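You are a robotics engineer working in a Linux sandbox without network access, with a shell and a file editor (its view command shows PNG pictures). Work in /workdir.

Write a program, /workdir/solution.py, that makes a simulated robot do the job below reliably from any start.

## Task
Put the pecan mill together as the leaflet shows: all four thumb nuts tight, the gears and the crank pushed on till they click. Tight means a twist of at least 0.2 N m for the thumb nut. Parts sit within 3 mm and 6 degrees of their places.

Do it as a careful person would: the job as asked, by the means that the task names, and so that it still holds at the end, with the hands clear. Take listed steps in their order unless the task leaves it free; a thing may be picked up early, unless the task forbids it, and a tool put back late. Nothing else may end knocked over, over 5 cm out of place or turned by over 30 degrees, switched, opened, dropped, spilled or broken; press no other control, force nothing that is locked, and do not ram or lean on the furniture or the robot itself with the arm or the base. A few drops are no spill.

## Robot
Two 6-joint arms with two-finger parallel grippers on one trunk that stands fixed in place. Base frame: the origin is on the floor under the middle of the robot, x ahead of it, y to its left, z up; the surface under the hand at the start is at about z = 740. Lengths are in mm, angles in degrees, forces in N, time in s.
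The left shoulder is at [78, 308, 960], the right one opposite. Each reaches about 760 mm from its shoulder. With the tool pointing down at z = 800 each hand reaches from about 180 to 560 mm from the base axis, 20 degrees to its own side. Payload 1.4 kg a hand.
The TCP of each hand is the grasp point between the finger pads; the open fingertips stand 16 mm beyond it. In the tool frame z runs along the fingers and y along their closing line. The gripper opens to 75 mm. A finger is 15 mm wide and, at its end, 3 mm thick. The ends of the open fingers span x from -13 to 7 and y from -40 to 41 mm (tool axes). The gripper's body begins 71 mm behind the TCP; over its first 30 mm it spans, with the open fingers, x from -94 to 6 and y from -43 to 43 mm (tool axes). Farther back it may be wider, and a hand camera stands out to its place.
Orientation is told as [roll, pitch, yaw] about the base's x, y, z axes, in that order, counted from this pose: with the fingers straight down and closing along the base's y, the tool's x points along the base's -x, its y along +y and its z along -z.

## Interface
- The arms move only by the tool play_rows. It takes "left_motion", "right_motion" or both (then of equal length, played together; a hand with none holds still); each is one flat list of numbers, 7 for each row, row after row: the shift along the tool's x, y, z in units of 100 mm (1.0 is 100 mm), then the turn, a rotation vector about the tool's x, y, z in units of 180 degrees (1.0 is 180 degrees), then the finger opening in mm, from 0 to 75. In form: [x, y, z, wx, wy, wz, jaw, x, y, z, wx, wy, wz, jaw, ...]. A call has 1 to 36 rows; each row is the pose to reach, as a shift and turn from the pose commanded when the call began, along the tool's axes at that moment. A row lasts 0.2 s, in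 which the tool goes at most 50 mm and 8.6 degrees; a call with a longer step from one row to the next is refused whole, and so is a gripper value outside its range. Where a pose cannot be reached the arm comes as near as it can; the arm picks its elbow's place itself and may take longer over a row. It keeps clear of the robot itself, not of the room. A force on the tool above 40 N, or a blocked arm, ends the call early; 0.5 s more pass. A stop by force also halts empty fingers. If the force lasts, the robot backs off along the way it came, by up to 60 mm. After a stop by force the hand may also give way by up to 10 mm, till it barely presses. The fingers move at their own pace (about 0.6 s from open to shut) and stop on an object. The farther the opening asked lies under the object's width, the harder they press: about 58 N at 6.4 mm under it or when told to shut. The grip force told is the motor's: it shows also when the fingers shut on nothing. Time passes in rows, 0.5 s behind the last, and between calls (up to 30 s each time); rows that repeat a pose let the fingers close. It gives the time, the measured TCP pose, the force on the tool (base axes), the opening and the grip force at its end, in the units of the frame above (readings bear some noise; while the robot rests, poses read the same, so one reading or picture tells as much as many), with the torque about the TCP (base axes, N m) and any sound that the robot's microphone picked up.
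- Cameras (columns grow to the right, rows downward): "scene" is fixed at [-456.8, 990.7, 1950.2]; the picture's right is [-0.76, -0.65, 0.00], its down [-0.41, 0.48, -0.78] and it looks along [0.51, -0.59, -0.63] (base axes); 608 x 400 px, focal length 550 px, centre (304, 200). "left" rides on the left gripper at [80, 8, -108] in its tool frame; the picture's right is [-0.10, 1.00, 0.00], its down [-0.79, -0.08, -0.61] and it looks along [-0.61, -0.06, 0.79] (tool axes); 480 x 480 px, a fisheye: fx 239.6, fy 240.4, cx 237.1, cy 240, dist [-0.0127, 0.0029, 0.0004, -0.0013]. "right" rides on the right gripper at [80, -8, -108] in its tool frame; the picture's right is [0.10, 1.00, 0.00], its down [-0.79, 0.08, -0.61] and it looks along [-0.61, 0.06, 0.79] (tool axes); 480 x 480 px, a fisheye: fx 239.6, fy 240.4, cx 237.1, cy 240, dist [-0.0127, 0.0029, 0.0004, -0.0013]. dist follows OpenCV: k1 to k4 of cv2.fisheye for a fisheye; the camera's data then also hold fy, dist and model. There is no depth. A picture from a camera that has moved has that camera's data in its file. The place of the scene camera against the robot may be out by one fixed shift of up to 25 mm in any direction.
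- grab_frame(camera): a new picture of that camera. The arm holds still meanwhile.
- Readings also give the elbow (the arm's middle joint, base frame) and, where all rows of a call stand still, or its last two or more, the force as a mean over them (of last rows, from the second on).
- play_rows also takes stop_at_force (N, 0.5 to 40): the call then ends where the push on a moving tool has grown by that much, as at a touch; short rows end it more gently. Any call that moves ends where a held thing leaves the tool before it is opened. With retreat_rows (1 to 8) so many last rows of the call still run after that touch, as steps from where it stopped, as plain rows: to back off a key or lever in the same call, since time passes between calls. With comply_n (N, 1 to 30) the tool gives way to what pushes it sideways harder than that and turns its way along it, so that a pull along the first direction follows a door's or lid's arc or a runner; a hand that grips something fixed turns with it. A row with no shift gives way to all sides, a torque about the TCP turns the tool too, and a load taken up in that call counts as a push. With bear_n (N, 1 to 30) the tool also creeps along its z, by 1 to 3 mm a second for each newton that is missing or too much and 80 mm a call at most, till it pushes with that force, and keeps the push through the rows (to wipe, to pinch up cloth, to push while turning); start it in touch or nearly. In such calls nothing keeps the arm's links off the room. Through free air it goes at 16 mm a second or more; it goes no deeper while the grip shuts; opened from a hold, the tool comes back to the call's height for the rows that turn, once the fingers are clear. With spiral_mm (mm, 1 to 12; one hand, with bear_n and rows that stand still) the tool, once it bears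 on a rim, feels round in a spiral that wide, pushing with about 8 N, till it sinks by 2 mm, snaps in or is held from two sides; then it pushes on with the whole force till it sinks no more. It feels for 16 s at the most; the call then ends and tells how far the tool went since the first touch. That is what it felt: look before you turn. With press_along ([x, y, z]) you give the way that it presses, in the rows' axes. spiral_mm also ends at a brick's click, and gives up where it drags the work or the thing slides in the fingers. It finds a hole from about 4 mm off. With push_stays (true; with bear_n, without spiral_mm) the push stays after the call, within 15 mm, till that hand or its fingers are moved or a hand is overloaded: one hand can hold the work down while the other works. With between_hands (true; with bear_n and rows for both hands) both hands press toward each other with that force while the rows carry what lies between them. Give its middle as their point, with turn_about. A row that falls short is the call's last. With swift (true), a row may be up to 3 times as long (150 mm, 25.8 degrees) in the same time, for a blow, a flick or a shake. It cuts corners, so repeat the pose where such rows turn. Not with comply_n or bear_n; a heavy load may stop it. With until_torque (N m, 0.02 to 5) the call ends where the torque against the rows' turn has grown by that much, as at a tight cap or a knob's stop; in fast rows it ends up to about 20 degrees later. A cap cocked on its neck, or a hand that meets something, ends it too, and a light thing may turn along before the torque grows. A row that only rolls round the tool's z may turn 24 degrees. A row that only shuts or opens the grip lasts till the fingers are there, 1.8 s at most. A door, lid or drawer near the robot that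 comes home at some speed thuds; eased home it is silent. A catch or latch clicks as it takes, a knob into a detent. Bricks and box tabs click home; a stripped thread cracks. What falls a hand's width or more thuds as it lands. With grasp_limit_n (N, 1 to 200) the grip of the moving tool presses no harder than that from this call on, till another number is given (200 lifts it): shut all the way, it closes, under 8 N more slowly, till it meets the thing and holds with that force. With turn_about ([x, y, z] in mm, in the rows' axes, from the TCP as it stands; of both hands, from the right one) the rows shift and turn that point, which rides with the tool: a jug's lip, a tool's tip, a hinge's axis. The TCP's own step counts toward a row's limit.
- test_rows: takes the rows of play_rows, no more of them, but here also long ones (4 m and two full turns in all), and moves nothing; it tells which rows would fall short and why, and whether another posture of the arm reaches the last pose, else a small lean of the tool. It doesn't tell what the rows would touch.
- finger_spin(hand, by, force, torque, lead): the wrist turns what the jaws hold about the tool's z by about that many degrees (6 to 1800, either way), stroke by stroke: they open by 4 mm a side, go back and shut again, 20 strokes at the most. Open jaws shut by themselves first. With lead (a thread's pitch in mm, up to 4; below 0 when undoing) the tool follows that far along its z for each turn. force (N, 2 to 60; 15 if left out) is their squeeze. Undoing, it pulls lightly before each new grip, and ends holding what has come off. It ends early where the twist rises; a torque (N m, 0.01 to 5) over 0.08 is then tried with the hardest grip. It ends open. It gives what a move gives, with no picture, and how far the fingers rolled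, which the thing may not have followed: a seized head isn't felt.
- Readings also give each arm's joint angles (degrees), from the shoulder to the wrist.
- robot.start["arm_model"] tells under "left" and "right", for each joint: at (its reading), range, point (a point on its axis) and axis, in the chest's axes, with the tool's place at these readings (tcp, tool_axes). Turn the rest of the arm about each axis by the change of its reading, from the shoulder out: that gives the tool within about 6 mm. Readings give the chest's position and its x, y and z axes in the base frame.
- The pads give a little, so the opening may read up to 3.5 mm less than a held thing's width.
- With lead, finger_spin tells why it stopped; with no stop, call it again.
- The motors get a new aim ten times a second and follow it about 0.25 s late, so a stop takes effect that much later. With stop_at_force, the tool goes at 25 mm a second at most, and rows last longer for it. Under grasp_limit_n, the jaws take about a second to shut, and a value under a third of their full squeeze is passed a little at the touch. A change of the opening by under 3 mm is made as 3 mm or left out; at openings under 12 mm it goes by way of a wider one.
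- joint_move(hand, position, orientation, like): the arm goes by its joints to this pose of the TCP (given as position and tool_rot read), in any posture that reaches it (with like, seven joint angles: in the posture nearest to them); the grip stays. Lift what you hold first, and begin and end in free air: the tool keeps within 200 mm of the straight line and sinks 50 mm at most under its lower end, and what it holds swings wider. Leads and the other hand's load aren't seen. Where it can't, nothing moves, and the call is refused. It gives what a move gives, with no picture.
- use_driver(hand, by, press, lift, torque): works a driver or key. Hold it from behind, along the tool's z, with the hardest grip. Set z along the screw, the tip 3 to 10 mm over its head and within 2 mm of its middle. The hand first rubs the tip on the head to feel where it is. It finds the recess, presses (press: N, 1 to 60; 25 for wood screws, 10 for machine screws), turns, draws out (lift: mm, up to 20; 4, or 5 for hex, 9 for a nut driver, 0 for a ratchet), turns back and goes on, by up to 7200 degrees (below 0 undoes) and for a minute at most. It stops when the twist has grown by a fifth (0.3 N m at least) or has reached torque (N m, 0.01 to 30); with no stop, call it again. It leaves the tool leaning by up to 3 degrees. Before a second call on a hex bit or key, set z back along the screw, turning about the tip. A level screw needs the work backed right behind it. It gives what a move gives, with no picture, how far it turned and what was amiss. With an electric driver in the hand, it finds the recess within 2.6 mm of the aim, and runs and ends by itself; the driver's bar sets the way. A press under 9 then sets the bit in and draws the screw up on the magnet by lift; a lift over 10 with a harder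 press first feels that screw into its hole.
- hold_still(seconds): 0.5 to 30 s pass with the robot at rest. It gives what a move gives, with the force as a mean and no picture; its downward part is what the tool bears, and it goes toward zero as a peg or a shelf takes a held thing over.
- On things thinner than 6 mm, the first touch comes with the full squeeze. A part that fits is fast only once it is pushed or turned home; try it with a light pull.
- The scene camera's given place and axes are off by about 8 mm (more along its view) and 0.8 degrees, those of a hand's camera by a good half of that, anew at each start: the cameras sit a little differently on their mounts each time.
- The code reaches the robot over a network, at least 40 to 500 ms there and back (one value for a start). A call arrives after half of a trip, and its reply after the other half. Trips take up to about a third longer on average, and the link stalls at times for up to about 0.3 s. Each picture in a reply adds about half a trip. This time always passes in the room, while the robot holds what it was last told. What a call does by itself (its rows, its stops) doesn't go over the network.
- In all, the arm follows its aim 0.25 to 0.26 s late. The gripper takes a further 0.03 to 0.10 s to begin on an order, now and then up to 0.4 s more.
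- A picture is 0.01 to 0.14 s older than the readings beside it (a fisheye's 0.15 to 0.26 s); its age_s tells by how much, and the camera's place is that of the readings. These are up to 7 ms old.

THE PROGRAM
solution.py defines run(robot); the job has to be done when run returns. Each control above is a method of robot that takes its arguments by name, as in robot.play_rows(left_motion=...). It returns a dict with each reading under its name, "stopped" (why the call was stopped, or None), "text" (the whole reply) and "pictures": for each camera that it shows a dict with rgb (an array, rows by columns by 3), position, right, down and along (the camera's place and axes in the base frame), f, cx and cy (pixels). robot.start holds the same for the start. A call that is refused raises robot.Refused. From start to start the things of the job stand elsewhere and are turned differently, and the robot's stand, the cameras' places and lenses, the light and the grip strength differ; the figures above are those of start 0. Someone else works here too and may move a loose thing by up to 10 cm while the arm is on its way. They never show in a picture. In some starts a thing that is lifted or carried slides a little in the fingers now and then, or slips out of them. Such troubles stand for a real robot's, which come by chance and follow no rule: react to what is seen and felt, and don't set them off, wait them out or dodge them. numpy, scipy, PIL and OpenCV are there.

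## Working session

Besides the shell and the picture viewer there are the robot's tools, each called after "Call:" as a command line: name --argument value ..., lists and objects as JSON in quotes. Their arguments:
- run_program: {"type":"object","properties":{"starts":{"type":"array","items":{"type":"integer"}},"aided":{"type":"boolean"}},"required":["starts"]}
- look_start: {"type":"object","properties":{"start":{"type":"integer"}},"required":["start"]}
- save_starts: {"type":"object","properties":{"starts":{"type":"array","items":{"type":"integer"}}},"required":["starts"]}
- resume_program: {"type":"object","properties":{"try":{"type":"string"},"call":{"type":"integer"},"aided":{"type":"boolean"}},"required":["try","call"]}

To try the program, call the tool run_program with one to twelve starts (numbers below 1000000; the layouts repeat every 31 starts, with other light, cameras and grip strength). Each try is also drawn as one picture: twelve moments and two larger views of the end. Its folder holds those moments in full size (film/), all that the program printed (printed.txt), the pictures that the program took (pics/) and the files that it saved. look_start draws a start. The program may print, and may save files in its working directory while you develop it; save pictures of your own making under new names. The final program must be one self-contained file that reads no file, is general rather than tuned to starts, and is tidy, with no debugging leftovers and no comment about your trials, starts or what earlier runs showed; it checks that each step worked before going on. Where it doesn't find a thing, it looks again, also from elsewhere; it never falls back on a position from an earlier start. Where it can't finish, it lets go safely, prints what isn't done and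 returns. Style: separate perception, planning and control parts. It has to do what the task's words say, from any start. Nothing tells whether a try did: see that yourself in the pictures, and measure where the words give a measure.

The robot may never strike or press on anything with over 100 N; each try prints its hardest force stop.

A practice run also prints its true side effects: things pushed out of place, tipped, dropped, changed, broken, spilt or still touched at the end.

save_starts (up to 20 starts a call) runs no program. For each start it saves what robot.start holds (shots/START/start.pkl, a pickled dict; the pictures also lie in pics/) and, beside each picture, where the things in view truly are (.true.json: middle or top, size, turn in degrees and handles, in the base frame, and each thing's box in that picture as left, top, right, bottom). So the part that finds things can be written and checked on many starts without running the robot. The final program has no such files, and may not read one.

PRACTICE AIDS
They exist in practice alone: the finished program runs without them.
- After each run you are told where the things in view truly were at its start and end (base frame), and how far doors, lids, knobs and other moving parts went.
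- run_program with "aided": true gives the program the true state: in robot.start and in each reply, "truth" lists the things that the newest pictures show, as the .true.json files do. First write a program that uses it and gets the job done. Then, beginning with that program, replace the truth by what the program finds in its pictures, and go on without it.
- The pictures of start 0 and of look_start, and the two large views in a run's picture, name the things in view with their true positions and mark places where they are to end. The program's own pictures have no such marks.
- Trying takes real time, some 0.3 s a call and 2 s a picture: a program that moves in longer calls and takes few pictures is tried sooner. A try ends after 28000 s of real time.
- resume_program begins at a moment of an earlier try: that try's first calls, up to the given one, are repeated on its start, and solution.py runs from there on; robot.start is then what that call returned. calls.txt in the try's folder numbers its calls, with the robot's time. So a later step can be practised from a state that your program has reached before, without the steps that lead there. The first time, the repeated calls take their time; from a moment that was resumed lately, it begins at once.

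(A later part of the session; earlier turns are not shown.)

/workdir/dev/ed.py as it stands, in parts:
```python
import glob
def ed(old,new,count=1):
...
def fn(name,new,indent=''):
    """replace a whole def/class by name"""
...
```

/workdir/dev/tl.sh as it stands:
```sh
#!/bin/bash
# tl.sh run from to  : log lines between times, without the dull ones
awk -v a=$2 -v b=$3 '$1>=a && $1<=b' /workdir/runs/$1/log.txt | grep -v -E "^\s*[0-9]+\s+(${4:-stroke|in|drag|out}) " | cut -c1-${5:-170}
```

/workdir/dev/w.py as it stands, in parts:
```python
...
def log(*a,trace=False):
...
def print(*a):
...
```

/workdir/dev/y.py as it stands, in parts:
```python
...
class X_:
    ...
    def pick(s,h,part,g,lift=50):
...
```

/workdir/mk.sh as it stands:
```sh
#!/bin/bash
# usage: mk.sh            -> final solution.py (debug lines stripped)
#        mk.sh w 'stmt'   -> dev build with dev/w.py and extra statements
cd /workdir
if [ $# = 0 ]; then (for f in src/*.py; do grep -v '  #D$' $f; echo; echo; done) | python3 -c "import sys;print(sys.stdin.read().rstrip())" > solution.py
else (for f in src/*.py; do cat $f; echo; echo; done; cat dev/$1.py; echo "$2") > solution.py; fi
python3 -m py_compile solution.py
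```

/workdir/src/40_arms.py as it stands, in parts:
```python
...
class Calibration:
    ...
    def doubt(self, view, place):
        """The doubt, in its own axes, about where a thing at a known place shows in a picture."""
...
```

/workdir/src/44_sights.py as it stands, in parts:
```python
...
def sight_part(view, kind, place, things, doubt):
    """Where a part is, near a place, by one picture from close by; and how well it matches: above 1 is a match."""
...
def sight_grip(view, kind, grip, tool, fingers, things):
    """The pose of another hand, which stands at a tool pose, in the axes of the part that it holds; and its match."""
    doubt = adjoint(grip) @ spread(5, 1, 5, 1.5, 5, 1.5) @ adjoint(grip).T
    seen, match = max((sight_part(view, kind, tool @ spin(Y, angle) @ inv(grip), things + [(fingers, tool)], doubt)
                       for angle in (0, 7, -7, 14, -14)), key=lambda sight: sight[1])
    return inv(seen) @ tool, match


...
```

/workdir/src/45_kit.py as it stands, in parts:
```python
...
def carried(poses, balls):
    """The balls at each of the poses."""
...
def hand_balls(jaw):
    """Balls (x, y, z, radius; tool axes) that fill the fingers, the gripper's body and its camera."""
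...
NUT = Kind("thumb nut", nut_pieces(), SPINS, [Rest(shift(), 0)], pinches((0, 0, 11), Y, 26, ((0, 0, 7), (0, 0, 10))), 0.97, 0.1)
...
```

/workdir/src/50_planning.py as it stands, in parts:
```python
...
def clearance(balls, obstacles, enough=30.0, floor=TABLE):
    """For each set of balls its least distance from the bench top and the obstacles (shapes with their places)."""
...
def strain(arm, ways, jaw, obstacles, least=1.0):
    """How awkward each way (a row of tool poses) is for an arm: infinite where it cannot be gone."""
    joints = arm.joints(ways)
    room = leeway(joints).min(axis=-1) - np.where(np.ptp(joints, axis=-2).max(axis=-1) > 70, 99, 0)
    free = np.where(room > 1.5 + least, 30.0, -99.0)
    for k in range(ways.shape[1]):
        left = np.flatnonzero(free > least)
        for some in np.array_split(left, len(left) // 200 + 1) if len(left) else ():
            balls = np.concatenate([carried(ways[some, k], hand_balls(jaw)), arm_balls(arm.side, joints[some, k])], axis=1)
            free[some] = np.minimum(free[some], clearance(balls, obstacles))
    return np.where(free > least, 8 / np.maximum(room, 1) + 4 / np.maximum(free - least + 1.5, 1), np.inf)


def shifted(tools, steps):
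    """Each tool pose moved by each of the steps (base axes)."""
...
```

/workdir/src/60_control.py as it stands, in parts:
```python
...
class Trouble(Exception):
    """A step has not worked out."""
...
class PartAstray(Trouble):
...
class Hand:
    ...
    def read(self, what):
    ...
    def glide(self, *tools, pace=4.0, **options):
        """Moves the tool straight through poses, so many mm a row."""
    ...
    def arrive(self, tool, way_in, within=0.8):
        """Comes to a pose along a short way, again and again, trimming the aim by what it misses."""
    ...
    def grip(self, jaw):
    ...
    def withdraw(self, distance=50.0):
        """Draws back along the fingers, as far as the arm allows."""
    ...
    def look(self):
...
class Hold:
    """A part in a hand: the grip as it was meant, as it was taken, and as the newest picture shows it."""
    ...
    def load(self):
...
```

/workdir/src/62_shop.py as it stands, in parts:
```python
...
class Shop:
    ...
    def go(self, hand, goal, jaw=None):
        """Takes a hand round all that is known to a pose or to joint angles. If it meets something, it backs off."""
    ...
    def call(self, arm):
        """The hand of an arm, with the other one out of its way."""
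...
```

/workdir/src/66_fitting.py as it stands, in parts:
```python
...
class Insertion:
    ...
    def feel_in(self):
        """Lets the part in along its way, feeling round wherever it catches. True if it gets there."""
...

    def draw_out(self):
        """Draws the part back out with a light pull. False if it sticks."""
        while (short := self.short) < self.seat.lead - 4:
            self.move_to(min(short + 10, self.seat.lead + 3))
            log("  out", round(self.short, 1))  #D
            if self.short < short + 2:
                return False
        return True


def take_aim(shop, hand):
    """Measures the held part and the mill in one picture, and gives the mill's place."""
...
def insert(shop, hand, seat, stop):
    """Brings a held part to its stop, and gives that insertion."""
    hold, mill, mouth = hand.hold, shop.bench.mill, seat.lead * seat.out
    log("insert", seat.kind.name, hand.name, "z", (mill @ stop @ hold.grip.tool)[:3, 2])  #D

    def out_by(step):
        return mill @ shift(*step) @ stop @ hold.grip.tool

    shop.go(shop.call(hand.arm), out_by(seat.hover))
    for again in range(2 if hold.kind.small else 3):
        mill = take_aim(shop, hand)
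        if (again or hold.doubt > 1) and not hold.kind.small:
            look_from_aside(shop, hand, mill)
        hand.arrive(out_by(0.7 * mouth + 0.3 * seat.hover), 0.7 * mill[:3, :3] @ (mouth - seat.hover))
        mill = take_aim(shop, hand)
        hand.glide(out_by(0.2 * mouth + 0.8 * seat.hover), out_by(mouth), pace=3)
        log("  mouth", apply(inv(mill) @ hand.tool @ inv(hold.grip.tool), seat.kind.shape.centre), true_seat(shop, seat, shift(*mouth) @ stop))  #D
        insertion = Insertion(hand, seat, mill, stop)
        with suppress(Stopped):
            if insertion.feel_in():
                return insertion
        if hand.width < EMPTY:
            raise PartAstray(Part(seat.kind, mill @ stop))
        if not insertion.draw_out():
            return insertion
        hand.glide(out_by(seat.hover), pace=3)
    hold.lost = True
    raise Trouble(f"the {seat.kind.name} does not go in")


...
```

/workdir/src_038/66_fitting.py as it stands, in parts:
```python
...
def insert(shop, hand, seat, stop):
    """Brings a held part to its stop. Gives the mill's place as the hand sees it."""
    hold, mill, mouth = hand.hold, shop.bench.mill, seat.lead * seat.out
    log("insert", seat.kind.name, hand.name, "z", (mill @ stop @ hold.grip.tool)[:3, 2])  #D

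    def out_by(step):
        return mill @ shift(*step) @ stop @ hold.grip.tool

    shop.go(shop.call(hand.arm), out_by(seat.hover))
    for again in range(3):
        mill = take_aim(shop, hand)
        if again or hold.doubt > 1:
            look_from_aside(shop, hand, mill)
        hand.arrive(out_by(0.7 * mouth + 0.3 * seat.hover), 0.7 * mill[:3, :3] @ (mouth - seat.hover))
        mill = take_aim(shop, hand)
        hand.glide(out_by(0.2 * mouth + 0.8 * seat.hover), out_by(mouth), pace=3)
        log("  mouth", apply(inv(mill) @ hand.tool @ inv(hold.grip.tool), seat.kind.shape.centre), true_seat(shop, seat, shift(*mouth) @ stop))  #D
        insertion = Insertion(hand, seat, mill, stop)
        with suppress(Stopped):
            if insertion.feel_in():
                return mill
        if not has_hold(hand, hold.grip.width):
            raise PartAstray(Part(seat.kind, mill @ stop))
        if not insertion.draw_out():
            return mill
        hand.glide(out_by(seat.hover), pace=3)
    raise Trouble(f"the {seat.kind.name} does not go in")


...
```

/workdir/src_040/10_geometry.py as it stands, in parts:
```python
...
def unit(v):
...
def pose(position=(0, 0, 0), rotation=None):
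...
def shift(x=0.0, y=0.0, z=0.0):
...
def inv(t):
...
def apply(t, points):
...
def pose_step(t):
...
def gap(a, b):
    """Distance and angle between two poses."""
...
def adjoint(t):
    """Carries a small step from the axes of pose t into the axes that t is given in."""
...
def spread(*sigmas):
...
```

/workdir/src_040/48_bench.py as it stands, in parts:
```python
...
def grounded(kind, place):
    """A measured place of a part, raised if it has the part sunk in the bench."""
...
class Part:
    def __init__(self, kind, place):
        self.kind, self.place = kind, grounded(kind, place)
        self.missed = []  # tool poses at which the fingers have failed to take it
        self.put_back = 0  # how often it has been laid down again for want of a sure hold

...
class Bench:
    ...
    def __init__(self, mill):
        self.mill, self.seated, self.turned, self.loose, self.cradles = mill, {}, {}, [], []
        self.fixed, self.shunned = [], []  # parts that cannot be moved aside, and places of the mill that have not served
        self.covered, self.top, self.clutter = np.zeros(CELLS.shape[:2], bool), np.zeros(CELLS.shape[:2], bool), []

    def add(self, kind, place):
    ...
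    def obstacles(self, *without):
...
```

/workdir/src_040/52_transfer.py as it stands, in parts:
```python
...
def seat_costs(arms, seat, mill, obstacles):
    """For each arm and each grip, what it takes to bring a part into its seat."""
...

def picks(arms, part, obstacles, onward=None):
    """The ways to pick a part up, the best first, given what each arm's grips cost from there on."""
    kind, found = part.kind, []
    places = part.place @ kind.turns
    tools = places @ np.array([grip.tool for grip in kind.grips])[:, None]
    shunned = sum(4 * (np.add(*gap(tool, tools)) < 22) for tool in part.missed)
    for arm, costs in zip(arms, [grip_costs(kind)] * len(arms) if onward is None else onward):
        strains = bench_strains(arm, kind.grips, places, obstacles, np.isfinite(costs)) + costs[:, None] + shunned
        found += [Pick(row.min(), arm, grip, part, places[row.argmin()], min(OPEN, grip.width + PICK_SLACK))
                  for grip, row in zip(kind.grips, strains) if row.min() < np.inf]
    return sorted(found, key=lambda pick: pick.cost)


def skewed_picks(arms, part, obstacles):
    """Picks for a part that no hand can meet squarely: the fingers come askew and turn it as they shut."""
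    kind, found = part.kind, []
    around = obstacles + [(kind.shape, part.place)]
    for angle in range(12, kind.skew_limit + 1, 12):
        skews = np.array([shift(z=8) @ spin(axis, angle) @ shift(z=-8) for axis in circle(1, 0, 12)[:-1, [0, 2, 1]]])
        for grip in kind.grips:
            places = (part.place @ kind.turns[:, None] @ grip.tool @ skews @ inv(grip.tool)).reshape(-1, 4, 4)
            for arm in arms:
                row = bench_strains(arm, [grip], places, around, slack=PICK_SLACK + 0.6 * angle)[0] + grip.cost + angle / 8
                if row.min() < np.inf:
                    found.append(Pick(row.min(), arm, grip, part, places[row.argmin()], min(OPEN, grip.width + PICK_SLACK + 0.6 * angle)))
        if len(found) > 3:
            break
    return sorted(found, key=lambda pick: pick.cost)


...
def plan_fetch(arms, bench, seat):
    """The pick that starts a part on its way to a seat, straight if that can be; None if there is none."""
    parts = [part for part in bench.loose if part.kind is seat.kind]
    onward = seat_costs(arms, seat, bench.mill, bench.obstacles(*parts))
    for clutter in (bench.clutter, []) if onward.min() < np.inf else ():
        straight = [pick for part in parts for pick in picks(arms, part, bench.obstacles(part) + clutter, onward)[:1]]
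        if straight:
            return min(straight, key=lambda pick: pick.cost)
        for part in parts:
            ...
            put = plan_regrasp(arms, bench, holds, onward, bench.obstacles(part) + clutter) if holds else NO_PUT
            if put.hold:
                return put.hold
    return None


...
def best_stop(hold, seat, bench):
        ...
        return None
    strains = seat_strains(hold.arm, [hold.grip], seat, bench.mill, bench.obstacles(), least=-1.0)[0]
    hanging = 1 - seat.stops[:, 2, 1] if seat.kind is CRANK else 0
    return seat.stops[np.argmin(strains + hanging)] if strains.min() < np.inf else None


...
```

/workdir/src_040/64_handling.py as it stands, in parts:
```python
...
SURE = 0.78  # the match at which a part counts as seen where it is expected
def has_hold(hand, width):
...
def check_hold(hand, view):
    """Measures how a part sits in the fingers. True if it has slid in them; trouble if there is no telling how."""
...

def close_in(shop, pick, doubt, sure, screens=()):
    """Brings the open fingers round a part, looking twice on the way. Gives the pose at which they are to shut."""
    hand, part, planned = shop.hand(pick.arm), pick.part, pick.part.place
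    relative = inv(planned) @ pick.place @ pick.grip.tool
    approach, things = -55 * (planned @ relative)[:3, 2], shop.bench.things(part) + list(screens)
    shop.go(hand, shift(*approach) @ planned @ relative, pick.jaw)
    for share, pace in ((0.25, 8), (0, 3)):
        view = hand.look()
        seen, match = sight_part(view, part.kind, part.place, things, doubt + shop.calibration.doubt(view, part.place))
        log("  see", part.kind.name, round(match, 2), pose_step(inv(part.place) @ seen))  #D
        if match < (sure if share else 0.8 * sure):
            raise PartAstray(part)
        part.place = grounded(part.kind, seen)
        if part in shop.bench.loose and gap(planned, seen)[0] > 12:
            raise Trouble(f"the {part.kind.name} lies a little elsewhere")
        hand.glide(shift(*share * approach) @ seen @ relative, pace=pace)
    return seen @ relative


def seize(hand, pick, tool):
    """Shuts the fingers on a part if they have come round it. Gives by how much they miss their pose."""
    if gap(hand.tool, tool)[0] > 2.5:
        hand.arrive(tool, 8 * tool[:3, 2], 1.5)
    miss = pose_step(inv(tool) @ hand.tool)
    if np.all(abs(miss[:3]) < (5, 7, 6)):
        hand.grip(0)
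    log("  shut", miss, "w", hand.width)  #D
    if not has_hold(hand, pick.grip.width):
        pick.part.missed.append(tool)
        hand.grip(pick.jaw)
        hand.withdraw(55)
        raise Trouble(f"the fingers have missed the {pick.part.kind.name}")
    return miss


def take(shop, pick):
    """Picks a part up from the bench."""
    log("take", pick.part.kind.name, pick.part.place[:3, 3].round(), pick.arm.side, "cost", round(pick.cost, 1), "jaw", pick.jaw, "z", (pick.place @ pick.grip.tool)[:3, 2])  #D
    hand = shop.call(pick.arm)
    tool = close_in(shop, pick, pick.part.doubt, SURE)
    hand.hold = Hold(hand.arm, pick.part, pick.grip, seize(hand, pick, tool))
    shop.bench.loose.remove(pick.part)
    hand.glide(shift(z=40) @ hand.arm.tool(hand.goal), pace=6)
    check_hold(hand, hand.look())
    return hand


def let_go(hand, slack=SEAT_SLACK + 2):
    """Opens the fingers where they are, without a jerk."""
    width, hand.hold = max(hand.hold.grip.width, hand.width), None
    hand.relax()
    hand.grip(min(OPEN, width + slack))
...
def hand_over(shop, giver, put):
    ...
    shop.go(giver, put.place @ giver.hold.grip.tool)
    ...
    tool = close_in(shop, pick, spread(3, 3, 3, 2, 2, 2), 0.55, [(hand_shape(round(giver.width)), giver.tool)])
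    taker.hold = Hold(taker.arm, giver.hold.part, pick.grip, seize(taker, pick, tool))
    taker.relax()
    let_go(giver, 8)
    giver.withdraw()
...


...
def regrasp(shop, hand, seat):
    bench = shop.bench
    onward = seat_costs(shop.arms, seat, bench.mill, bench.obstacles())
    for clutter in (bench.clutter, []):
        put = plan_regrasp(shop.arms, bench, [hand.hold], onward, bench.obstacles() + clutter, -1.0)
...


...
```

```bash
cd /workdir; for r in runs/03[5-9]* runs/040*; do grep -H -E "TROUBLE.*(left the tool|no longer in)" $r/log.txt | cut -c1-110 | sed 's/runs.//; s/.log.txt//'; done | head -50; grep -h "confirm thumb" runs/040*/log.txt | sed 's/\[TRUE//' | awk '{print}' | cut -c1-120 | shuf -n 24 --random-source=mk.sh
```

```text
037_start100:  371 TROUBLE the left arm stopped: stopped in row 8 (left hand): the held thing lef
037_start102:  855 TROUBLE the right arm stopped: stopped in row 26 (right hand): the held thing 
037_start102:  955 TROUBLE the right arm stopped: stopped in row 33 (right hand): the held thing 
038_start110:  575 TROUBLE the left arm stopped: stopped in row 7 (left hand): the held thing lef
040_start119: 2889 TROUBLE the right arm stopped: stopped in row 10 (right hand): the held thing 
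040_start124:  360 TROUBLE the left arm stopped: stopped in row 5 (left hand): the held thing lef
040_start126:  267 TROUBLE the left arm stopped: stopped in row 8 (left hand): the held thing lef
040_start127: 3462 TROUBLE the left arm stopped: stopped in row 25 (left hand): the held thing le
040_start128:  857 TROUBLE the right arm stopped: stopped in row 12 (right hand): the held thing 
 2026   confirm thumb nut 0.98 [-0.2 0.1 -1.8 -0.4 0.0 -0.0]  [[74.7 -42.7 169.0] -19 0 [901.0 918.0]]]
 1672   confirm thumb nut 0.8 [0.1 -0.5 -0.5 -0.9 -0.9 -0.0]  [[73.8 44.6 163.0] 128 0 [895.0 912.0]]]
 2109   confirm thumb nut 1.04 [0.0 0.3 -0.5 0.1 -0.8 -0.0]  [[74.2 45.3 169.0] -25 0 [901.0 918.0]]]
 1166   confirm thumb nut 1.16 [-0.4 0.1 -1.8 -0.6 0.0 -0.0]  [[-73.3 45.1 169.0] 147 0 [901.0 918.0]]]
 1022   confirm thumb nut 1.14 [-0.4 -0.2 -1.6 -0.2 -0.6 0.0]  [[-73.3 45.3 169.0] -73 0 [901.0 918.0]]]
 1425   confirm thumb nut 0.98 [0.0 0.2 -0.4 -0.0 0.1 -0.0]  [[72.9 45.7 169.0] -30 0 [901.0 918.0]]]
 2304   confirm thumb nut 0.96 [0.4 -0.6 -0.9 -0.4 -1.3 -0.0]  [[74.3 -43.3 163.0] -80 0 [895.0 912.0]]]
 1235   confirm thumb nut 0.74 [0.5 -0.6 -6.3 -11.3 0.8 0.0]  [[-150.3 -9.8 12.0] 58 90 [735.0 770.0]]]
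 2328   confirm thumb nut 1.06 [-0.2 -0.2 -0.0 0.1 -0.2 -0.0]  [[73.2 45.3 163.0] -64 0 [895.0 912.0]]]
 2387   confirm thumb nut 1.12 [-0.4 -0.5 -1.7 -0.7 0.5 0.0]  [[-74.3 -43.3 169.0] -173 0 [901.0 918.0]]]
 1300   confirm thumb nut 0.92 [1.1 0.0 -9.1 -10.3 1.1 0.0]  [[-150.3 -9.8 12.0] 58 90 [735.0 770.0]]]
 2085   confirm thumb nut 0.9 [0.6 -0.5 -1.2 0.6 -0.6 -0.0]  [[-74.7 -43.2 163.0] -64 0 [895.0 912.0]]]
 1183   confirm thumb nut 0.02 [-0.4 -1.0 -1.5 0.2 -0.1 -0.0]  [[-150.3 -9.8 12.0] 58 90 [735.0 770.0]]]
 1246   confirm thumb nut 0.92 [-0.1 -0.1 -8.0 -11.0 -0.5 0.0]  [[-150.3 -9.8 12.0] 58 90 [735.0 770.0]]]
 1284   confirm thumb nut 0.0 [0.0 -0.0 0.0 0.0 0.0 0.0]  [[-150.3 -9.8 12.0] 58 90 [735.0 770.0]]]
 2420   confirm thumb nut 0.84 [0.0 -0.7 -0.2 -0.3 -0.6 0.0]  [[73.7 -42.2 163.0] 139 0 [895.0 912.0]]]
 4136   confirm thumb nut 0.92 [-0.0 0.2 -0.9 -0.6 -0.9 -0.0]  [[74.1 -42.2 169.0] -95 0 [901.0 918.0]]]
 2894   confirm thumb nut 0.9 [-0.4 -0.7 13.9 10.2 -6.1 0.0]  [[-55.0 6.7 167.0] -179 90 [890.0 925.0]]]
 3586   confirm thumb nut 1.03 [0.1 0.2 -0.6 0.1 -0.2 0.0]  [[73.5 44.9 163.0] -63 0 [895.0 912.0]]]
 1088   confirm thumb nut 0.83 [0.9 -3.5 -4.0 -8.3 6.8 0.0]  [[-150.3 -9.8 12.0] 58 90 [735.0 770.0]]]
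 3789   confirm thumb nut 0.84 [-4.5 13.0 3.8 -8.5 5.2 -0.0]  [[-74.6 44.2 163.0] -73 0 [895.0 912.0]]]
 2370   confirm thumb nut 1.04 [-0.5 1.5 0.2 -0.8 -0.1 0.0]  [[-73.7 -42.7 163.0] 175 0 [895.0 912.0]]]
 2880   confirm thumb nut 0.65 [-2.5 -13.7 3.1 2.2 0.1 0.0]  [[-74.1 45.3 163.0] 142 0 [895.0 912.0]]]
 1983   confirm thumb nut 1.08 [-0.5 -0.4 -1.3 -0.1 0.5 0.0]  [[-74.3 -43.3 163.0] -7 0 [895.0 912.0]]]grep: runs/035_start95/log.txt: No such file or directory
grep: runs/035_start96/log.txt: No such file or directory
grep: runs/036_start105/log.txt: No such file or directory
grep: runs/039_start1/log.txt: No such file or directory
grep: runs/039_start14/log.txt: No such file or directory
grep: runs/039_start28/log.txt: No such file or directory
grep: runs/039_start34/log.txt: No such file or directory
```

```bash
cd /workdir; for x in "037_start100 371" "037_start102 855" "037_start102 955" "038_start110 575" "040_start119 2889" "040_start124 360" "040_start126 267" "040_start127 3462" "040_start128 857"; do set -- $x; echo "== $1"; awk -v t=$2 '$1>=t-45 && $1<=t+260' runs/$1/log.txt | grep -E "take|lay|insert|hand over|TROUBLE|search|FAILED" | head -8 | cut -c1-130; done
```

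```text
== 037_start100
  332 lay blue bearing [340.0 -48.0 740.0]
  352 take thumb nut [655.0 144.0 740.0] 1 cost 1.9 jaw 40 z [0.6 -0.2 -0.8]
  368 lay thumb nut [580.0 168.0 740.0]
  371 TROUBLE the left arm stopped: stopped in row 8 (left hand): the held thing left the tool; the commanded pose is now the meas
  397 search 0 3 [[thumb nut [516.0 277.0 740.0] 1.15]] doubtful []
  417 TROUBLE the fingers have missed the mill @stand_mill>drag>grasp_mill
  469 take catch box [652.0 444.0 740.0] 1 cost 1.3 jaw 17.2 z [0.6 -0.2 -0.8]
  487 lay catch box [616.0 132.0 740.0]
== 037_start102
  825 take white bearing [398.0 82.0 739.0] -1 cost 5.1 jaw 24 z [0.0 0.5 -0.9]
  848 lay white bearing [388.0 48.0 740.0]
  855 TROUBLE the right arm stopped: stopped in row 26 (right hand): the held thing left the tool; the commanded pose is now the m
  891 search 0 3 [[white bearing [522.0 38.0 744.0] 1.01]] doubtful []
  891 take white bearing [531.0 167.0 739.0] 1 cost 1.2 jaw 24 z [-0.0 -0.5 -0.9]
  908 lay white bearing [388.0 48.0 740.0]
  923 take white bearing [388.0 48.0 740.0] -1 cost 4.8 jaw 24 z [0.3 0.4 -0.9]
  946 lay white bearing [400.0 48.0 740.0]
== 037_start102
  923 take white bearing [388.0 48.0 740.0] -1 cost 4.8 jaw 24 z [0.3 0.4 -0.9]
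  946 lay white bearing [400.0 48.0 740.0]
  955 TROUBLE the right arm stopped: stopped in row 33 (right hand): the held thing left the tool; the commanded pose is now the m
  989 search 0 3 [] doubtful []
 1026 search 1 9 [[white bearing [365.0 327.0 736.0] 1.02]] doubtful []
 1026 take white bearing [365.0 327.0 736.0] 1 cost 1.2 jaw 24 z [0.0 0.0 -1.0]
 1056 TROUBLE the white bearing is not where it was @trials>fetch>take>close_in
 1083 search 0 3 [] doubtful [462.0 336.0 748.0]
== 038_start110
  556 take blue bearing [473.0 297.0 740.0] 1 cost 1.6 jaw 24 z [0.5 0.0 -0.9]
  562 TROUBLE the blue bearing lies a little elsewhere @put_in>fetch>take>close_in
  564 take blue bearing [481.0 298.0 728.0] 1 cost 2.1 jaw 24 z [0.5 0.0 -0.9]
  573 insert blue bearing left z [0.5 0.0 -0.9]
  575 TROUBLE the left arm stopped: stopped in row 7 (left hand): the held thing left the tool; the commanded pose is now the meas
  593 search 0 3 [[blue bearing [573.0 286.0 745.0] 1.36]] doubtful []
  593 take blue bearing [269.0 303.0 736.0] 1 cost 4.5 jaw 24 z [-0.0 0.0 -1.0]
  607 insert blue bearing left z [-0.0 0.0 -1.0]
== 040_start119
 2866 take hopper lid [600.0 -410.0 740.0] -1 cost 1.0 jaw 38 z [0.7 -0.2 -0.6]
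 2885 insert hopper lid right z [0.4 0.7 -0.6]
 2889 TROUBLE the right arm stopped: stopped in row 10 (right hand): the held thing left the tool; the commanded pose is now the m
 2904 search 0 3 [] doubtful [616.0 -176.0 740.0]
 2956 search 1 12 [[hopper lid [611.0 -181.0 740.0] 1.17]] doubtful []
 2956 take hopper lid [611.0 -181.0 740.0] -1 cost 1.0 jaw 38 z [0.8 0.2 -0.6]
 2976 insert hopper lid right z [0.4 0.7 -0.6]
== 040_start124
  333 take white bearing [438.0 438.0 740.0] 1 cost 1.1 jaw 24 z [-0.0 0.0 -1.0]
  353 lay white bearing [340.0 144.0 740.0]
  360 TROUBLE the left arm stopped: stopped in row 5 (left hand): the held thing left the tool; the commanded pose is now the meas
  385 search 0 3 [[white bearing [357.0 133.0 745.0] 1.49]] doubtful []
  385 take white bearing [260.0 264.0 740.0] -1 cost 2.3 jaw 24 z [-0.1 0.5 -0.9]
  412 lay white bearing [304.0 144.0 740.0]
  426 take white bearing [304.0 144.0 740.0] -1 cost 3.0 jaw 24 z [-0.1 0.5 -0.9]
  439 insert white bearing right z [0.1 0.5 -0.9]
== 040_start126
  243 take catch box [388.0 240.0 740.0] 1 cost 1.1 jaw 17.2 z [0.6 -0.3 -0.8]
  267 TROUBLE the left arm stopped: stopped in row 8 (left hand): the held thing left the tool; the commanded pose is now the meas
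  291 search 0 3 [[catch box [398.0 233.0 740.0] 1.38]] doubtful []
  291 take catch box [398.0 233.0 740.0] 1 cost 1.5 jaw 17.2 z [0.5 -0.3 -0.8]
  304 lay catch box [592.0 60.0 740.0]
  320 take catch box [592.0 60.0 740.0] -1 cost 6.8 jaw 17.2 z [0.3 0.6 -0.8]
  340 insert catch box right z [-0.5 0.3 -0.8]
  510 TROUBLE the right arm stopped: stopped in row 4 (right hand): the arm was blocked (forearm on something outside); the comman
== 040_start127
 3462 TROUBLE the left arm stopped: stopped in row 25 (left hand): the held thing left the tool; the commanded pose is now the mea
== 040_start128
  836 take hopper [586.0 -182.0 740.0] -1 cost 0.9 jaw 17.2 z [0.6 -0.1 -0.8]
  854 insert hopper right z [-0.0 0.7 -0.8]
  857 TROUBLE the right arm stopped: stopped in row 12 (right hand): the held thing left the tool; the commanded pose is now the m
  874 search 0 3 [[hopper [621.0 -147.0 740.0] 1.26]] doubtful []
  874 take hopper [621.0 -147.0 740.0] -1 cost 0.9 jaw 17.2 z [0.3 0.7 -0.6]
  890 insert hopper right z [0.8 0.1 -0.6]
 1005 take thumb nut [386.0 -221.0 740.0] -1 cost 2.6 jaw 40 z [0.1 0.3 -0.9]
 1020 insert thumb nut right z [0.3 0.1 -0.9]
```

```bash
cd /workdir; cat > /tmp/e2.py <<'EOF'
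exec(open('/workdir/dev/ed.py').read())
fn('close_in','''
def close_in(shop, pick, doubt, sure, screens=()):
    """Brings the open fingers up to a part, looking twice on the way. Gives the pose at which they are to shut."""
    hand, part, planned = shop.hand(pick.arm), pick.part, pick.part.place
    relative = inv(planned) @ pick.place @ pick.grip.tool
    approach, things = -55 * (planned @ relative)[:3, 2], shop.bench.things(part) + list(screens)
    shop.go(hand, shift(*approach) @ planned @ relative, pick.jaw)
    for last in (False, True):
        view = hand.look()
        seen, match = sight_part(view, part.kind, part.place, things, doubt + shop.calibration.doubt(view, part.place))
        log("  see", part.kind.name, round(match, 2), pose_step(inv(part.place) @ seen))  #D
        if match < (0.8 * sure if last else sure):
            raise PartAstray(part)
        part.place = grounded(part.kind, seen)
        if part in shop.bench.loose and gap(planned, seen)[0] > 12:
            raise Trouble(f"the {part.kind.name} lies a little elsewhere")
        if not last:
            hand.glide(shift(*0.27 * approach) @ seen @ relative, pace=8)
    return seen @ relative


def feel_down(hand, pick, tool):
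    """Lowers the open fingers round a small part till they touch it or the bench, and gives the pose at which they are to shut.

    A picture tells in which direction the part lies, and the touch how far off.
    """
    place, jaw = tool @ inv(pick.grip.tool), pick.grip.width + 10
    room, ray = headroom(pick.part.kind, place, tool, jaw), unit((place - hand.tool @ hand.arm.mount)[:3, 3])
    if room is None:
        return tool
    hand.arrive(shift(z=8 - room) @ tool, -4 * Z, 1.5)
    hand.glide(shift(z=-5 - room) @ tool, pace=1.5, force=-1.2 * Z, jaw=jaw)
    higher = (hand.tool - tool)[2, 3] + room + 0.5
    log("  touch", room, round(higher, 1), (hand.tool - tool)[:2, 3], ray)  #D
    tool = shift(*higher * ray[:2] * ray[2] / (ray[2] ** 2 + 0.12), higher) @ tool
    hand.glide(shift(z=7) @ hand.tool, pace=3)
    hand.arrive(tool, -5 * Z, 1.2)
    return tool
''')
fn('seize','''
def seize(hand, pick, tool):
    """Shuts the fingers on a part if they have come round it. Gives by how much they miss their pose."""
    if gap(hand.tool, tool)[0] > 2.5:
        hand.glide(tool, pace=3)
    if gap(hand.tool, tool)[0] > 2.5 and not pick.part.kind.small:
        hand.arrive(tool, 8 * tool[:3, 2], 1.5)
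    if np.all(abs(pose_step(inv(tool) @ hand.tool)[:3]) < (5, 7, 6)):
        there = hand.tool
        hand.grip(0)
        if hand.width > pick.grip.width + 3.5:  # the fingertips have met something wider beyond the spot
            log("  too wide", hand.width)  #D
            hand.grip(pick.jaw)
            hand.glide(there @ shift(z=-4), pace=2)
            there, tool = hand.tool, tool @ shift(z=-2)
            hand.grip(0)
        log("  shut", pose_step(inv(tool) @ there), "w", hand.width)  #D
        if has_hold(hand, pick.grip.width):
            return pose_step(inv(tool) @ there)
    log("  missed", pose_step(inv(tool) @ hand.tool))  #D
    hand.grip(pick.jaw)
    hand.withdraw(55)
    raise Trouble(f"the fingers have missed the {pick.part.kind.name}")
''')
fn('take','''
def take(shop, pick):
    """Picks a part up from the bench."""
    log("take", pick.part.kind.name, pick.part.place[:3, 3].round(), pick.arm.side, "cost", round(pick.cost, 1), "jaw", pick.jaw, "z", (pick.place @ pick.grip.tool)[:3, 2])  #D
    hand, part = shop.call(pick.arm), pick.part
    part.tried.append(pick.place @ pick.grip.tool)
    tool = close_in(shop, pick, part.doubt, SURE)
    if part.kind.small:
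        tool = feel_down(hand, pick, tool)
    hand.hold = Hold(hand.arm, part, pick.grip, seize(hand, pick, tool))
    shop.bench.loose.remove(part)
    hand.glide(shift(z=40) @ hand.arm.tool(hand.goal), pace=6)
    check_hold(hand, hand.look())
    part.tried.pop()
    return hand
''')
ed('''        self.missed = []  # tool poses at which the fingers have failed to take it
''','''        self.tried = []  # tool poses at which it has not been taken well
        self.spurned = []  # arms and grips that have not served to seat it
''')
ed('for tool in part.missed)','for tool in part.tried)')
ed('''def skewed_picks(''','''def headroom(kind, place, tool, jaw):
    """How far open fingers can sink from a pose before they touch a lying part or the bench; None if that is far."""
    drops = np.arange(-3, 12.5, 0.5)
    floor = apply(place, kind.shape.corners)[:, 2].min()
    free = clearance(carried(shifted(tool[None], np.outer(drops, -Z))[0], hand_balls(jaw)), [(kind.shape, place)], floor=floor)
    return drops[np.argmax(free < 0.2)] if free[0] > 0.2 > free.min() else None


def skewed_picks(''')
ed('''seize(taker, pick, tool))
''','''seize(taker, pick, tool))
    taker.hold.doubt = 2.0
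''')
# nuts
ed('''    def draw_out(self):''','''    def is_captive(self):
        """True if the part stays where it is when it is pushed lightly to all sides."""
        here, sides = self.hand.tool, np.array([self.across, np.cross(self.across, self.out)])
        ends = []
        for side in (sides[0], -sides[0], sides[1], -sides[1]):
            self.hand.glide(shift(*8 * side) @ here, pace=3)
            ends.append((self.hand.tool - here)[:3, 3] @ side)
        forth, back = np.reshape(ends, (2, 2)).T
        log("  captive", forth, back, round(self.short, 1))  #D
        self.hand.glide(shift(*(forth - back) / 2 @ sides) @ here, pace=3)
        return max(forth + back) < 7

    def draw_out(self):''')
ed('''            if insertion.feel_in():
''','''            if insertion.feel_in() and (seat.kind is not NUT or insertion.is_captive()):
''')
ed('''    for again in range(2 if hold.kind.small else 3):
        mill = take_aim(shop, hand)
        if (again or hold.doubt > 1) and not hold.kind.small:
''','''    for again in range(3):
        mill = take_aim(shop, hand)
        if again or hold.doubt > 1:
''')
ed('''    doubt = adjoint(grip) @ spread(5, 1, 5, 1.5, 5, 1.5) @ adjoint(grip).T
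''','''    doubt = adjoint(grip) @ (spread(4, 2, 4, 1, 1, 1) if kind.small else spread(5, 1, 5, 1.5, 5, 1.5)) @ adjoint(grip).T
''')
ed('''for angle in (0, 7, -7, 14, -14)), key''','''for angle in (0, 7, -7, 14, -14)[:1 if kind.small else 5]), key''')
EOF
python3 /tmp/e2.py; sed -n '/^def search_shape/,/^def /p;/^def fit_shape/,/^def /p' src/30_vision.py | head -90; dev/tl.sh 040_start126 560 900 "stroke|in|drag|out|mill|held|route" 150 | head -30; grep -E "TROUBLE" runs/040_start130/log.txt | cut -c1-170 | head
```

```text
def fit_shape(view, shape, guess, doubt, screens=(), reaches=(10, 6, 3, 2), start=None):
    """Moves a shape from a guessed place (camera axes; doubt: its covariance) onto the picture's edges."""
    place = guess if start is None else start
    prior = np.linalg.inv(doubt)
    for reach in reaches:
        points, tangents = visible_edges(view, shape, place, screens)
        if len(points) < 8:
            return Fit(guess, 0.0, 0, np.zeros((6, 6)))
        pixels, normals, rates = edge_geometry(view, place, points, tangents)
        offsets, weights = find_edges(view, pixels, normals, reach)
        drift, step = pose_step(inv(guess) @ place), np.zeros(6)
        trust = min(1.0, 40 / len(points))
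        for width in np.geomspace(0.6 * reach, max(0.5, 0.2 * reach), 6):
            misses = offsets - (rates @ step)[:, None]
            votes = weights * np.exp(-0.5 * (misses / width) ** 2)
            votes /= votes.sum(axis=1, keepdims=True) + 0.2
            scale = trust / (0.6 * width) ** 2
            info = scale * rates.T @ (rates * votes.sum(axis=1)[:, None])
            step += np.linalg.solve(info + prior, scale * rates.T @ (votes * misses).sum(axis=1) - prior @ (drift + step))
        place = place @ step_pose(step)
    misses = offsets - (rates @ step)[:, None]
    score = np.mean(np.max(np.minimum(weights, 1) * np.exp(-0.5 * (misses / 0.8) ** 2), axis=1))
    return Fit(place, score, len(points), info)


def silhouette(view, shape, place, pieces=None):
def search_shape(view, shape, guess, doubt, screens, reach):
    """Fits a shape that may show up to so many pixels away from where it is guessed."""
    def merit(fit):
        drift = pose_step(inv(guess) @ fit.place)
        return fit.score - 0.005 * min(drift @ np.linalg.solve(doubt, drift), 20)

    starts = [place for place, _ in likely_shifts(view, shape, guess, screens, reach, 1 + reach // 8)] + [guess] * (reach > 10)
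    return max((fit_shape(view, shape, guess, doubt, screens, (4, 3, 2), start) for start in starts), key=merit)
  562   probe 0 -11.4 [2.3 15.2 5.2]
  569   confirm catch box 1.06 [-0.0 0.4 -0.4 -0.9 0.3 -0.1] [TRUE [[-0.5 -63.2 30.0] -1 0 [748.0 792.0]]]
  569 STEP 3 sliding the catch box home calls 202 cpu 47
  576 push left [0.2 0.3 -0.9] 1.1
  588   confirm catch box 1.29 [-0.5 -41.8 -0.4 -0.6 -0.4 -1.6] [TRUE [[-0.5 -63.2 30.0] -1 0 [748.0 792.0]]]
  598   confirm catch box 1.03 [-0.6 -0.0 -1.5 0.4 0.3 0.0] [TRUE [[-0.3 -21.5 30.0] 0 0 [748.0 792.0]]]
  598   pushed -2.2 [-0.6 -0.0 -1.5 0.4 0.3 0.0]
  598 STEP 4 putting the white bearing in calls 212 cpu 47
  598 take white bearing [200.0 468.0 740.0] 1 cost 3.4 jaw 31.2 z [-0.4 -0.4 -0.8]
  609   see white bearing 1.48 [0.8 0.5 0.2 0.3 -0.0 0.2]
  612   see white bearing 1.52 [1.6 0.5 0.4 0.2 -0.0 -0.4]
  622   shut [1.8 -1.3 -7.3 0.6 -0.0 -0.1] w 31.5
  626 TROUBLE the fingers have missed the white bearing @put_in>fetch>take>seize
  627 take white bearing [202.0 470.0 741.0] 1 cost 3.3 jaw 31.2 z [-0.4 -0.4 -0.8]
  629   see white bearing 1.54 [-0.7 -0.9 0.1 -0.1 0.1 -0.1]
  632   see white bearing 1.55 [0.9 0.6 0.2 0.1 -0.0 0.0]
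  642   shut [-0.5 -3.5 -6.4 1.1 -0.7 0.3] w 31.5
  645 TROUBLE the fingers have missed the white bearing @put_in>fetch>take>seize
  647 take white bearing [202.0 470.0 741.0] 1 cost 3.3 jaw 31.2 z [-0.4 -0.4 -0.8]
  649   see white bearing 1.56 [-1.5 -0.1 0.1 0.0 0.1 0.2]
  651   see white bearing 1.52 [0.7 0.8 0.1 0.1 -0.1 0.1]
  661   shut [-0.6 1.2 -7.8 -0.3 -0.5 0.4] w 31.4
  665 TROUBLE the fingers have missed the white bearing @put_in>fetch>take>seize
  667 take white bearing [201.0 470.0 741.0] 1 cost 3.3 jaw 31.2 z [-0.4 -0.4 -0.8]
  669   see white bearing 1.59 [-0.6 -0.7 0.1 -0.1 0.1 -0.2]
  671   see white bearing 1.52 [1.1 -0.1 0.2 0.0 -0.1 -0.2]
  681   shut [-2.3 0.0 -6.5 0.2 -1.0 0.4] w 31.4
  685 TROUBLE the fingers have missed the white bearing @put_in>fetch>take>seize
  765 take white bearing [202.0 469.0 742.0] 1 cost 3.2 jaw 31.2 z [-0.4 -0.4 -0.8]
  776   see white bearing 1.58 [-1.7 0.4 0.0 -0.0 0.1 0.1]
  462 TROUBLE no good grip on the catch box is to be had @put_in>fetch
  535 TROUBLE the black gear sits askew in the right hand @recover>stand_mill>move_aside>take>check_hold
  670 TROUBLE no good grip on the catch box is to be had @put_in>fetch
  732 TROUBLE the black gear sits askew in the right hand @recover>stand_mill>move_aside>take>check_hold
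  922 TROUBLE no good grip on the catch box is to be had @put_in>fetch
 1117 TROUBLE no good grip on the catch box is to be had @put_in>fetch
 1623 TROUBLE the right arm is too short @put_in>insert>arrive>glide>follow>straining
 1642 TROUBLE no hand reaches the white bearing's place @put_in>fetch>make_way
 1758 TROUBLE the thumb nut is not where it was @recover>stand_mill>move_aside>take>close_in
 1782 TROUBLE no hand reaches the white bearing's place @put_in>fetch>make_way
```

```bash
cd /workdir; ls runs/040_start126/n06[01]*; python3 dev/pick.py v/a.jpg 2 - 0.55 040_start126:609 040_start126:612; dev/tl.sh 040_start130 380 700 "stroke|in|drag|out|mill|see|route|shut" 150 | head -30; dev/tl.sh 040_start130 1560 1700 "stroke|in|drag|out|see|route|shut" 150 | head -16
```

```text
runs/040_start126/n0609_022.jpg
runs/040_start126/n0612_023.jpg
  386   held 0.64  [-0.1 0.2 -1.3 0.4 0.1 0.0] w 3.1
  386 lay catch box [628.0 420.0 740.0]
  389   held 0.66  [-0.1 0.2 -1.3 0.4 0.1 -0.0] w 3.1
  394   down [1.3 -0.9 -1.7 -0.1 -0.2 0.0]
  400 take catch box [628.0 420.0 740.0] 1 cost 1.2 jaw 17.2 z [0.5 0.4 -0.8]
  413   held 0.64  [0.7 0.2 -3.0 0.2 0.1 -0.0] w 3.1
  413 lay catch box [628.0 420.0 740.0]
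  416   held 0.66  [0.6 0.2 -2.9 0.3 0.1 0.0] w 3.1
  420   down [3.0 -1.9 -1.8 -0.3 -0.5 -0.0]
  426 take catch box [628.0 420.0 740.0] 1 cost 1.2 jaw 17.2 z [0.5 0.4 -0.8]
  437   held 0.66  [0.9 0.2 -2.3 0.2 0.1 0.0] w 3.1
  437 lay catch box [628.0 420.0 740.0]
  440   held 0.65  [0.9 0.2 -2.2 0.3 0.1 0.1] w 3.1
  445   down [2.6 -1.4 -2.2 -0.2 -0.5 0.2]
  451 take catch box [628.0 420.0 740.0] 1 cost 1.2 jaw 17.2 z [0.5 0.4 -0.8]
  462   held 0.64  [-1.3 0.3 -1.2 0.5 0.0 0.0] w 3.1
  462 TROUBLE no good grip on the catch box is to be had @put_in>fetch
  462 lay catch box [664.0 456.0 740.0]
  465   held 0.64  [-1.4 0.4 -1.1 0.5 0.1 -0.0] w 3.1
  470   down [1.2 -1.1 -1.3 -0.2 -0.3 0.1]
  476 shove [480.0 50.0] -75 5 [white bearing black gear]
  476 take white bearing [424.0 -48.0 740.0] -1 cost 1.3 jaw 24 z [0.0 -0.0 -1.0]
  503   held 0.83  [1.1 0.0 1.5 0.1 -0.1 -0.4] w 9.2
  503 lay white bearing [424.0 -156.0 740.0]
  505   held 0.89  [1.1 -0.3 1.7 0.1 -0.0 0.1] w 9.2
  510   down [-0.2 -0.5 1.5 -0.2 -0.1 0.1]
  516 take black gear [426.0 -92.0 740.0] -1 cost 1.2 jaw 34 z [0.4 0.2 -0.9]
  535   held 0.47 SLID [3.6 0.0 0.1 -0.0 0.8 0.1] w 18.9
  535 TROUBLE the black gear sits askew in the right hand @recover>stand_mill>move_aside>take>check_hold
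  535 put back black gear
 1562   held 0.7  [0.5 0.3 -0.8 0.1 -0.2 -0.5] w 9.4
 1562 lay white bearing [448.0 96.0 740.0]
 1568   held 0.76  [0.9 0.2 -1.3 -0.7 -0.3 0.2] w 9.4
 1572   down [0.6 0.4 1.3 -0.0 -0.1 -0.1]
 1578 take white bearing [448.0 96.0 740.0] -1 cost 3.8 jaw 24 z [0.5 0.2 -0.9]
 1604   held 0.79  [-0.1 0.1 1.8 -0.0 0.0 -0.7] w 9.2
 1604 insert white bearing right z [-0.0 0.5 -0.9]
 1611   held 0.82  [-1.1 0.3 3.3 -0.5 -0.5 -0.4] w 9.2
 1611   mill right 0.64 [-5.1 4.5 2.2 0.2 0.4 -0.6]
 1617   aside 0.35 0.65 1.06 [-0.3 0.0 -1.0 -0.4 -0.1 1.0]
 1623 TROUBLE the right arm is too short @put_in>insert>arrive>glide>follow>straining
 1623 lay white bearing [436.0 96.0 740.0]
 1632   held 0.84  [0.9 -0.1 0.1 0.6 0.5 -1.0] w 9.2
 1636   down [0.0 -0.1 2.7 0.2 -0.2 -0.1]
 1642 TROUBLE no hand reaches the white bearing's place @put_in>fetch>make_way
 1644 shove [480.0 -150.0] -90 5 [crank brass gear thumb nut thumb nut]
```

View /workdir/v/a.jpg

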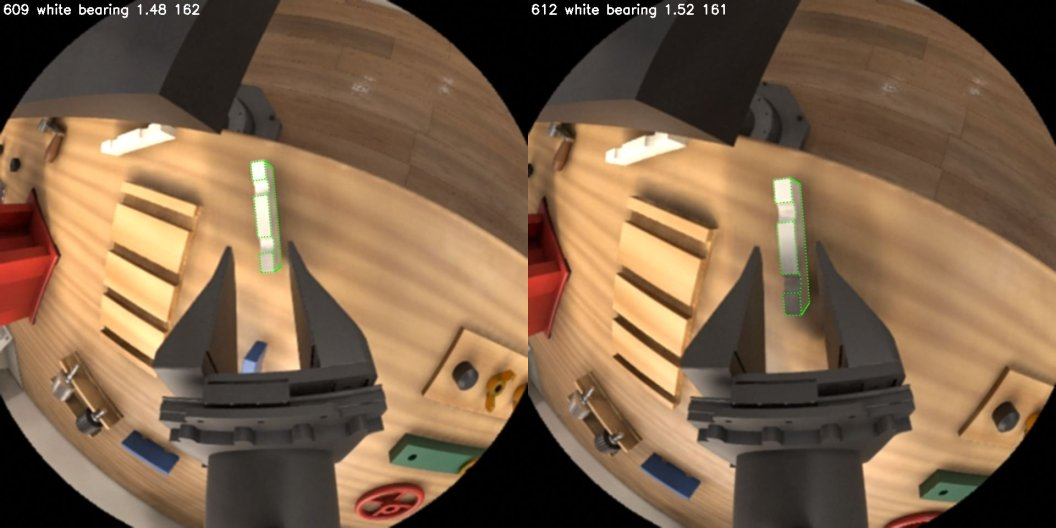

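```bash
cd /workdir; cat > /tmp/e3.py <<'EOF'
exec(open('/workdir/dev/ed.py').read())
ed('< (5, 7, 6)):','< (5, 7, 9)):')
ed('''        self.spurned = []  # arms and grips that have not served to seat it
''','')
ed('''        self.fixed, self.shunned = [], []  # parts that cannot be moved aside, and places of the mill that have not served
''','''        self.fixed, self.shunned = [], []  # parts that cannot be moved aside, and places of the mill that have not served
        self.spurned = []  # arms and grips that have not served
''')
ed('''def picks(arms, part''','''def onward_costs(arms, seat, bench, *without):
    """The costs of seating a part as the bench is now, but for some loose parts."""
    costs = seat_costs(arms, seat, bench.mill, bench.obstacles(*without))
    for arm, spurned in bench.spurned:
        costs[arms.index(arm), [grip is spurned for grip in seat.kind.grips]] += 5
    return costs


def picks(arms, part''')
ed('''    onward = seat_costs(arms, seat, bench.mill, bench.obstacles(*parts))
''','''    onward = onward_costs(arms, seat, bench, *parts)
''')
ed('''    onward = seat_costs(shop.arms, seat, bench.mill, bench.obstacles())
''','''    bench.spurned.append((hand.arm, hand.hold.meant))
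    onward = onward_costs(shop.arms, seat, bench)
''')
ed('''            if put.hold:
                return put.hold
''','''            if put.hold and (put.taker or sum(gap(put.place, put.hold.place)) > 30):
                return put.hold
''')
ed('''bench.obstacles(), least=-1.0)[0]
    hanging''','''bench.obstacles(), least=-2.5)[0]
    hanging''')
ed('room > 1.5 + least,','room > max(1.5 + least, 0.5),')
EOF
python3 /tmp/e3.py; grep -n "see black roller\|take black roller" runs/040_start127/log.txt | head -4; sed -n 200,204p runs/040_start127/calls.txt | cut -c1-150; ls runs/040_start127/pics | sed -n 100,104p; python3 -c "
import json;print(json.load(open('/workdir/runs/040_start127/pics/000_left.json')))" | cut -c1-600
```

```text
183: 1020 take black roller [626.0 224.0 765.0] 1 cost 1.7 jaw 50 z [0.8 0.1 -0.6]
184: 1033   see black roller 1.31 [-1.9 -2.9 -0.7 -0.2 0.0 0.4]
185: 1036   see black roller 1.16 [3.9 3.7 -0.3 -0.2 -0.0 2.9]
190: 1054   see black roller 1.08 [0.5 3.3 0.1 0.1 0.0 -2.0]
200 601.1 s play_rows
201 602.8 s play_rows
202 604.6 s play_rows
203 605.8 s play_rows
204 608.6 s play_rows
1079_right.png
1083_right.json
1083_right.png
1086_right.json
1086_right.png
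{'position': [181.7, 90.8, 1115.5], 'right': [0.1023, 0.9947, 0.0023], 'down': [0.7818, -0.0819, 0.6182], 'along': [0.6151, -0.0614, -0.7859], 'f': 239.6, 'cx': 237.1, 'cy': 240.0, 'fy': 240.4, 'dist': [-0.0127, 0.0029, 0.0004, -0.0013], 'model': 'fisheye', 'age_s': 0.209}
```

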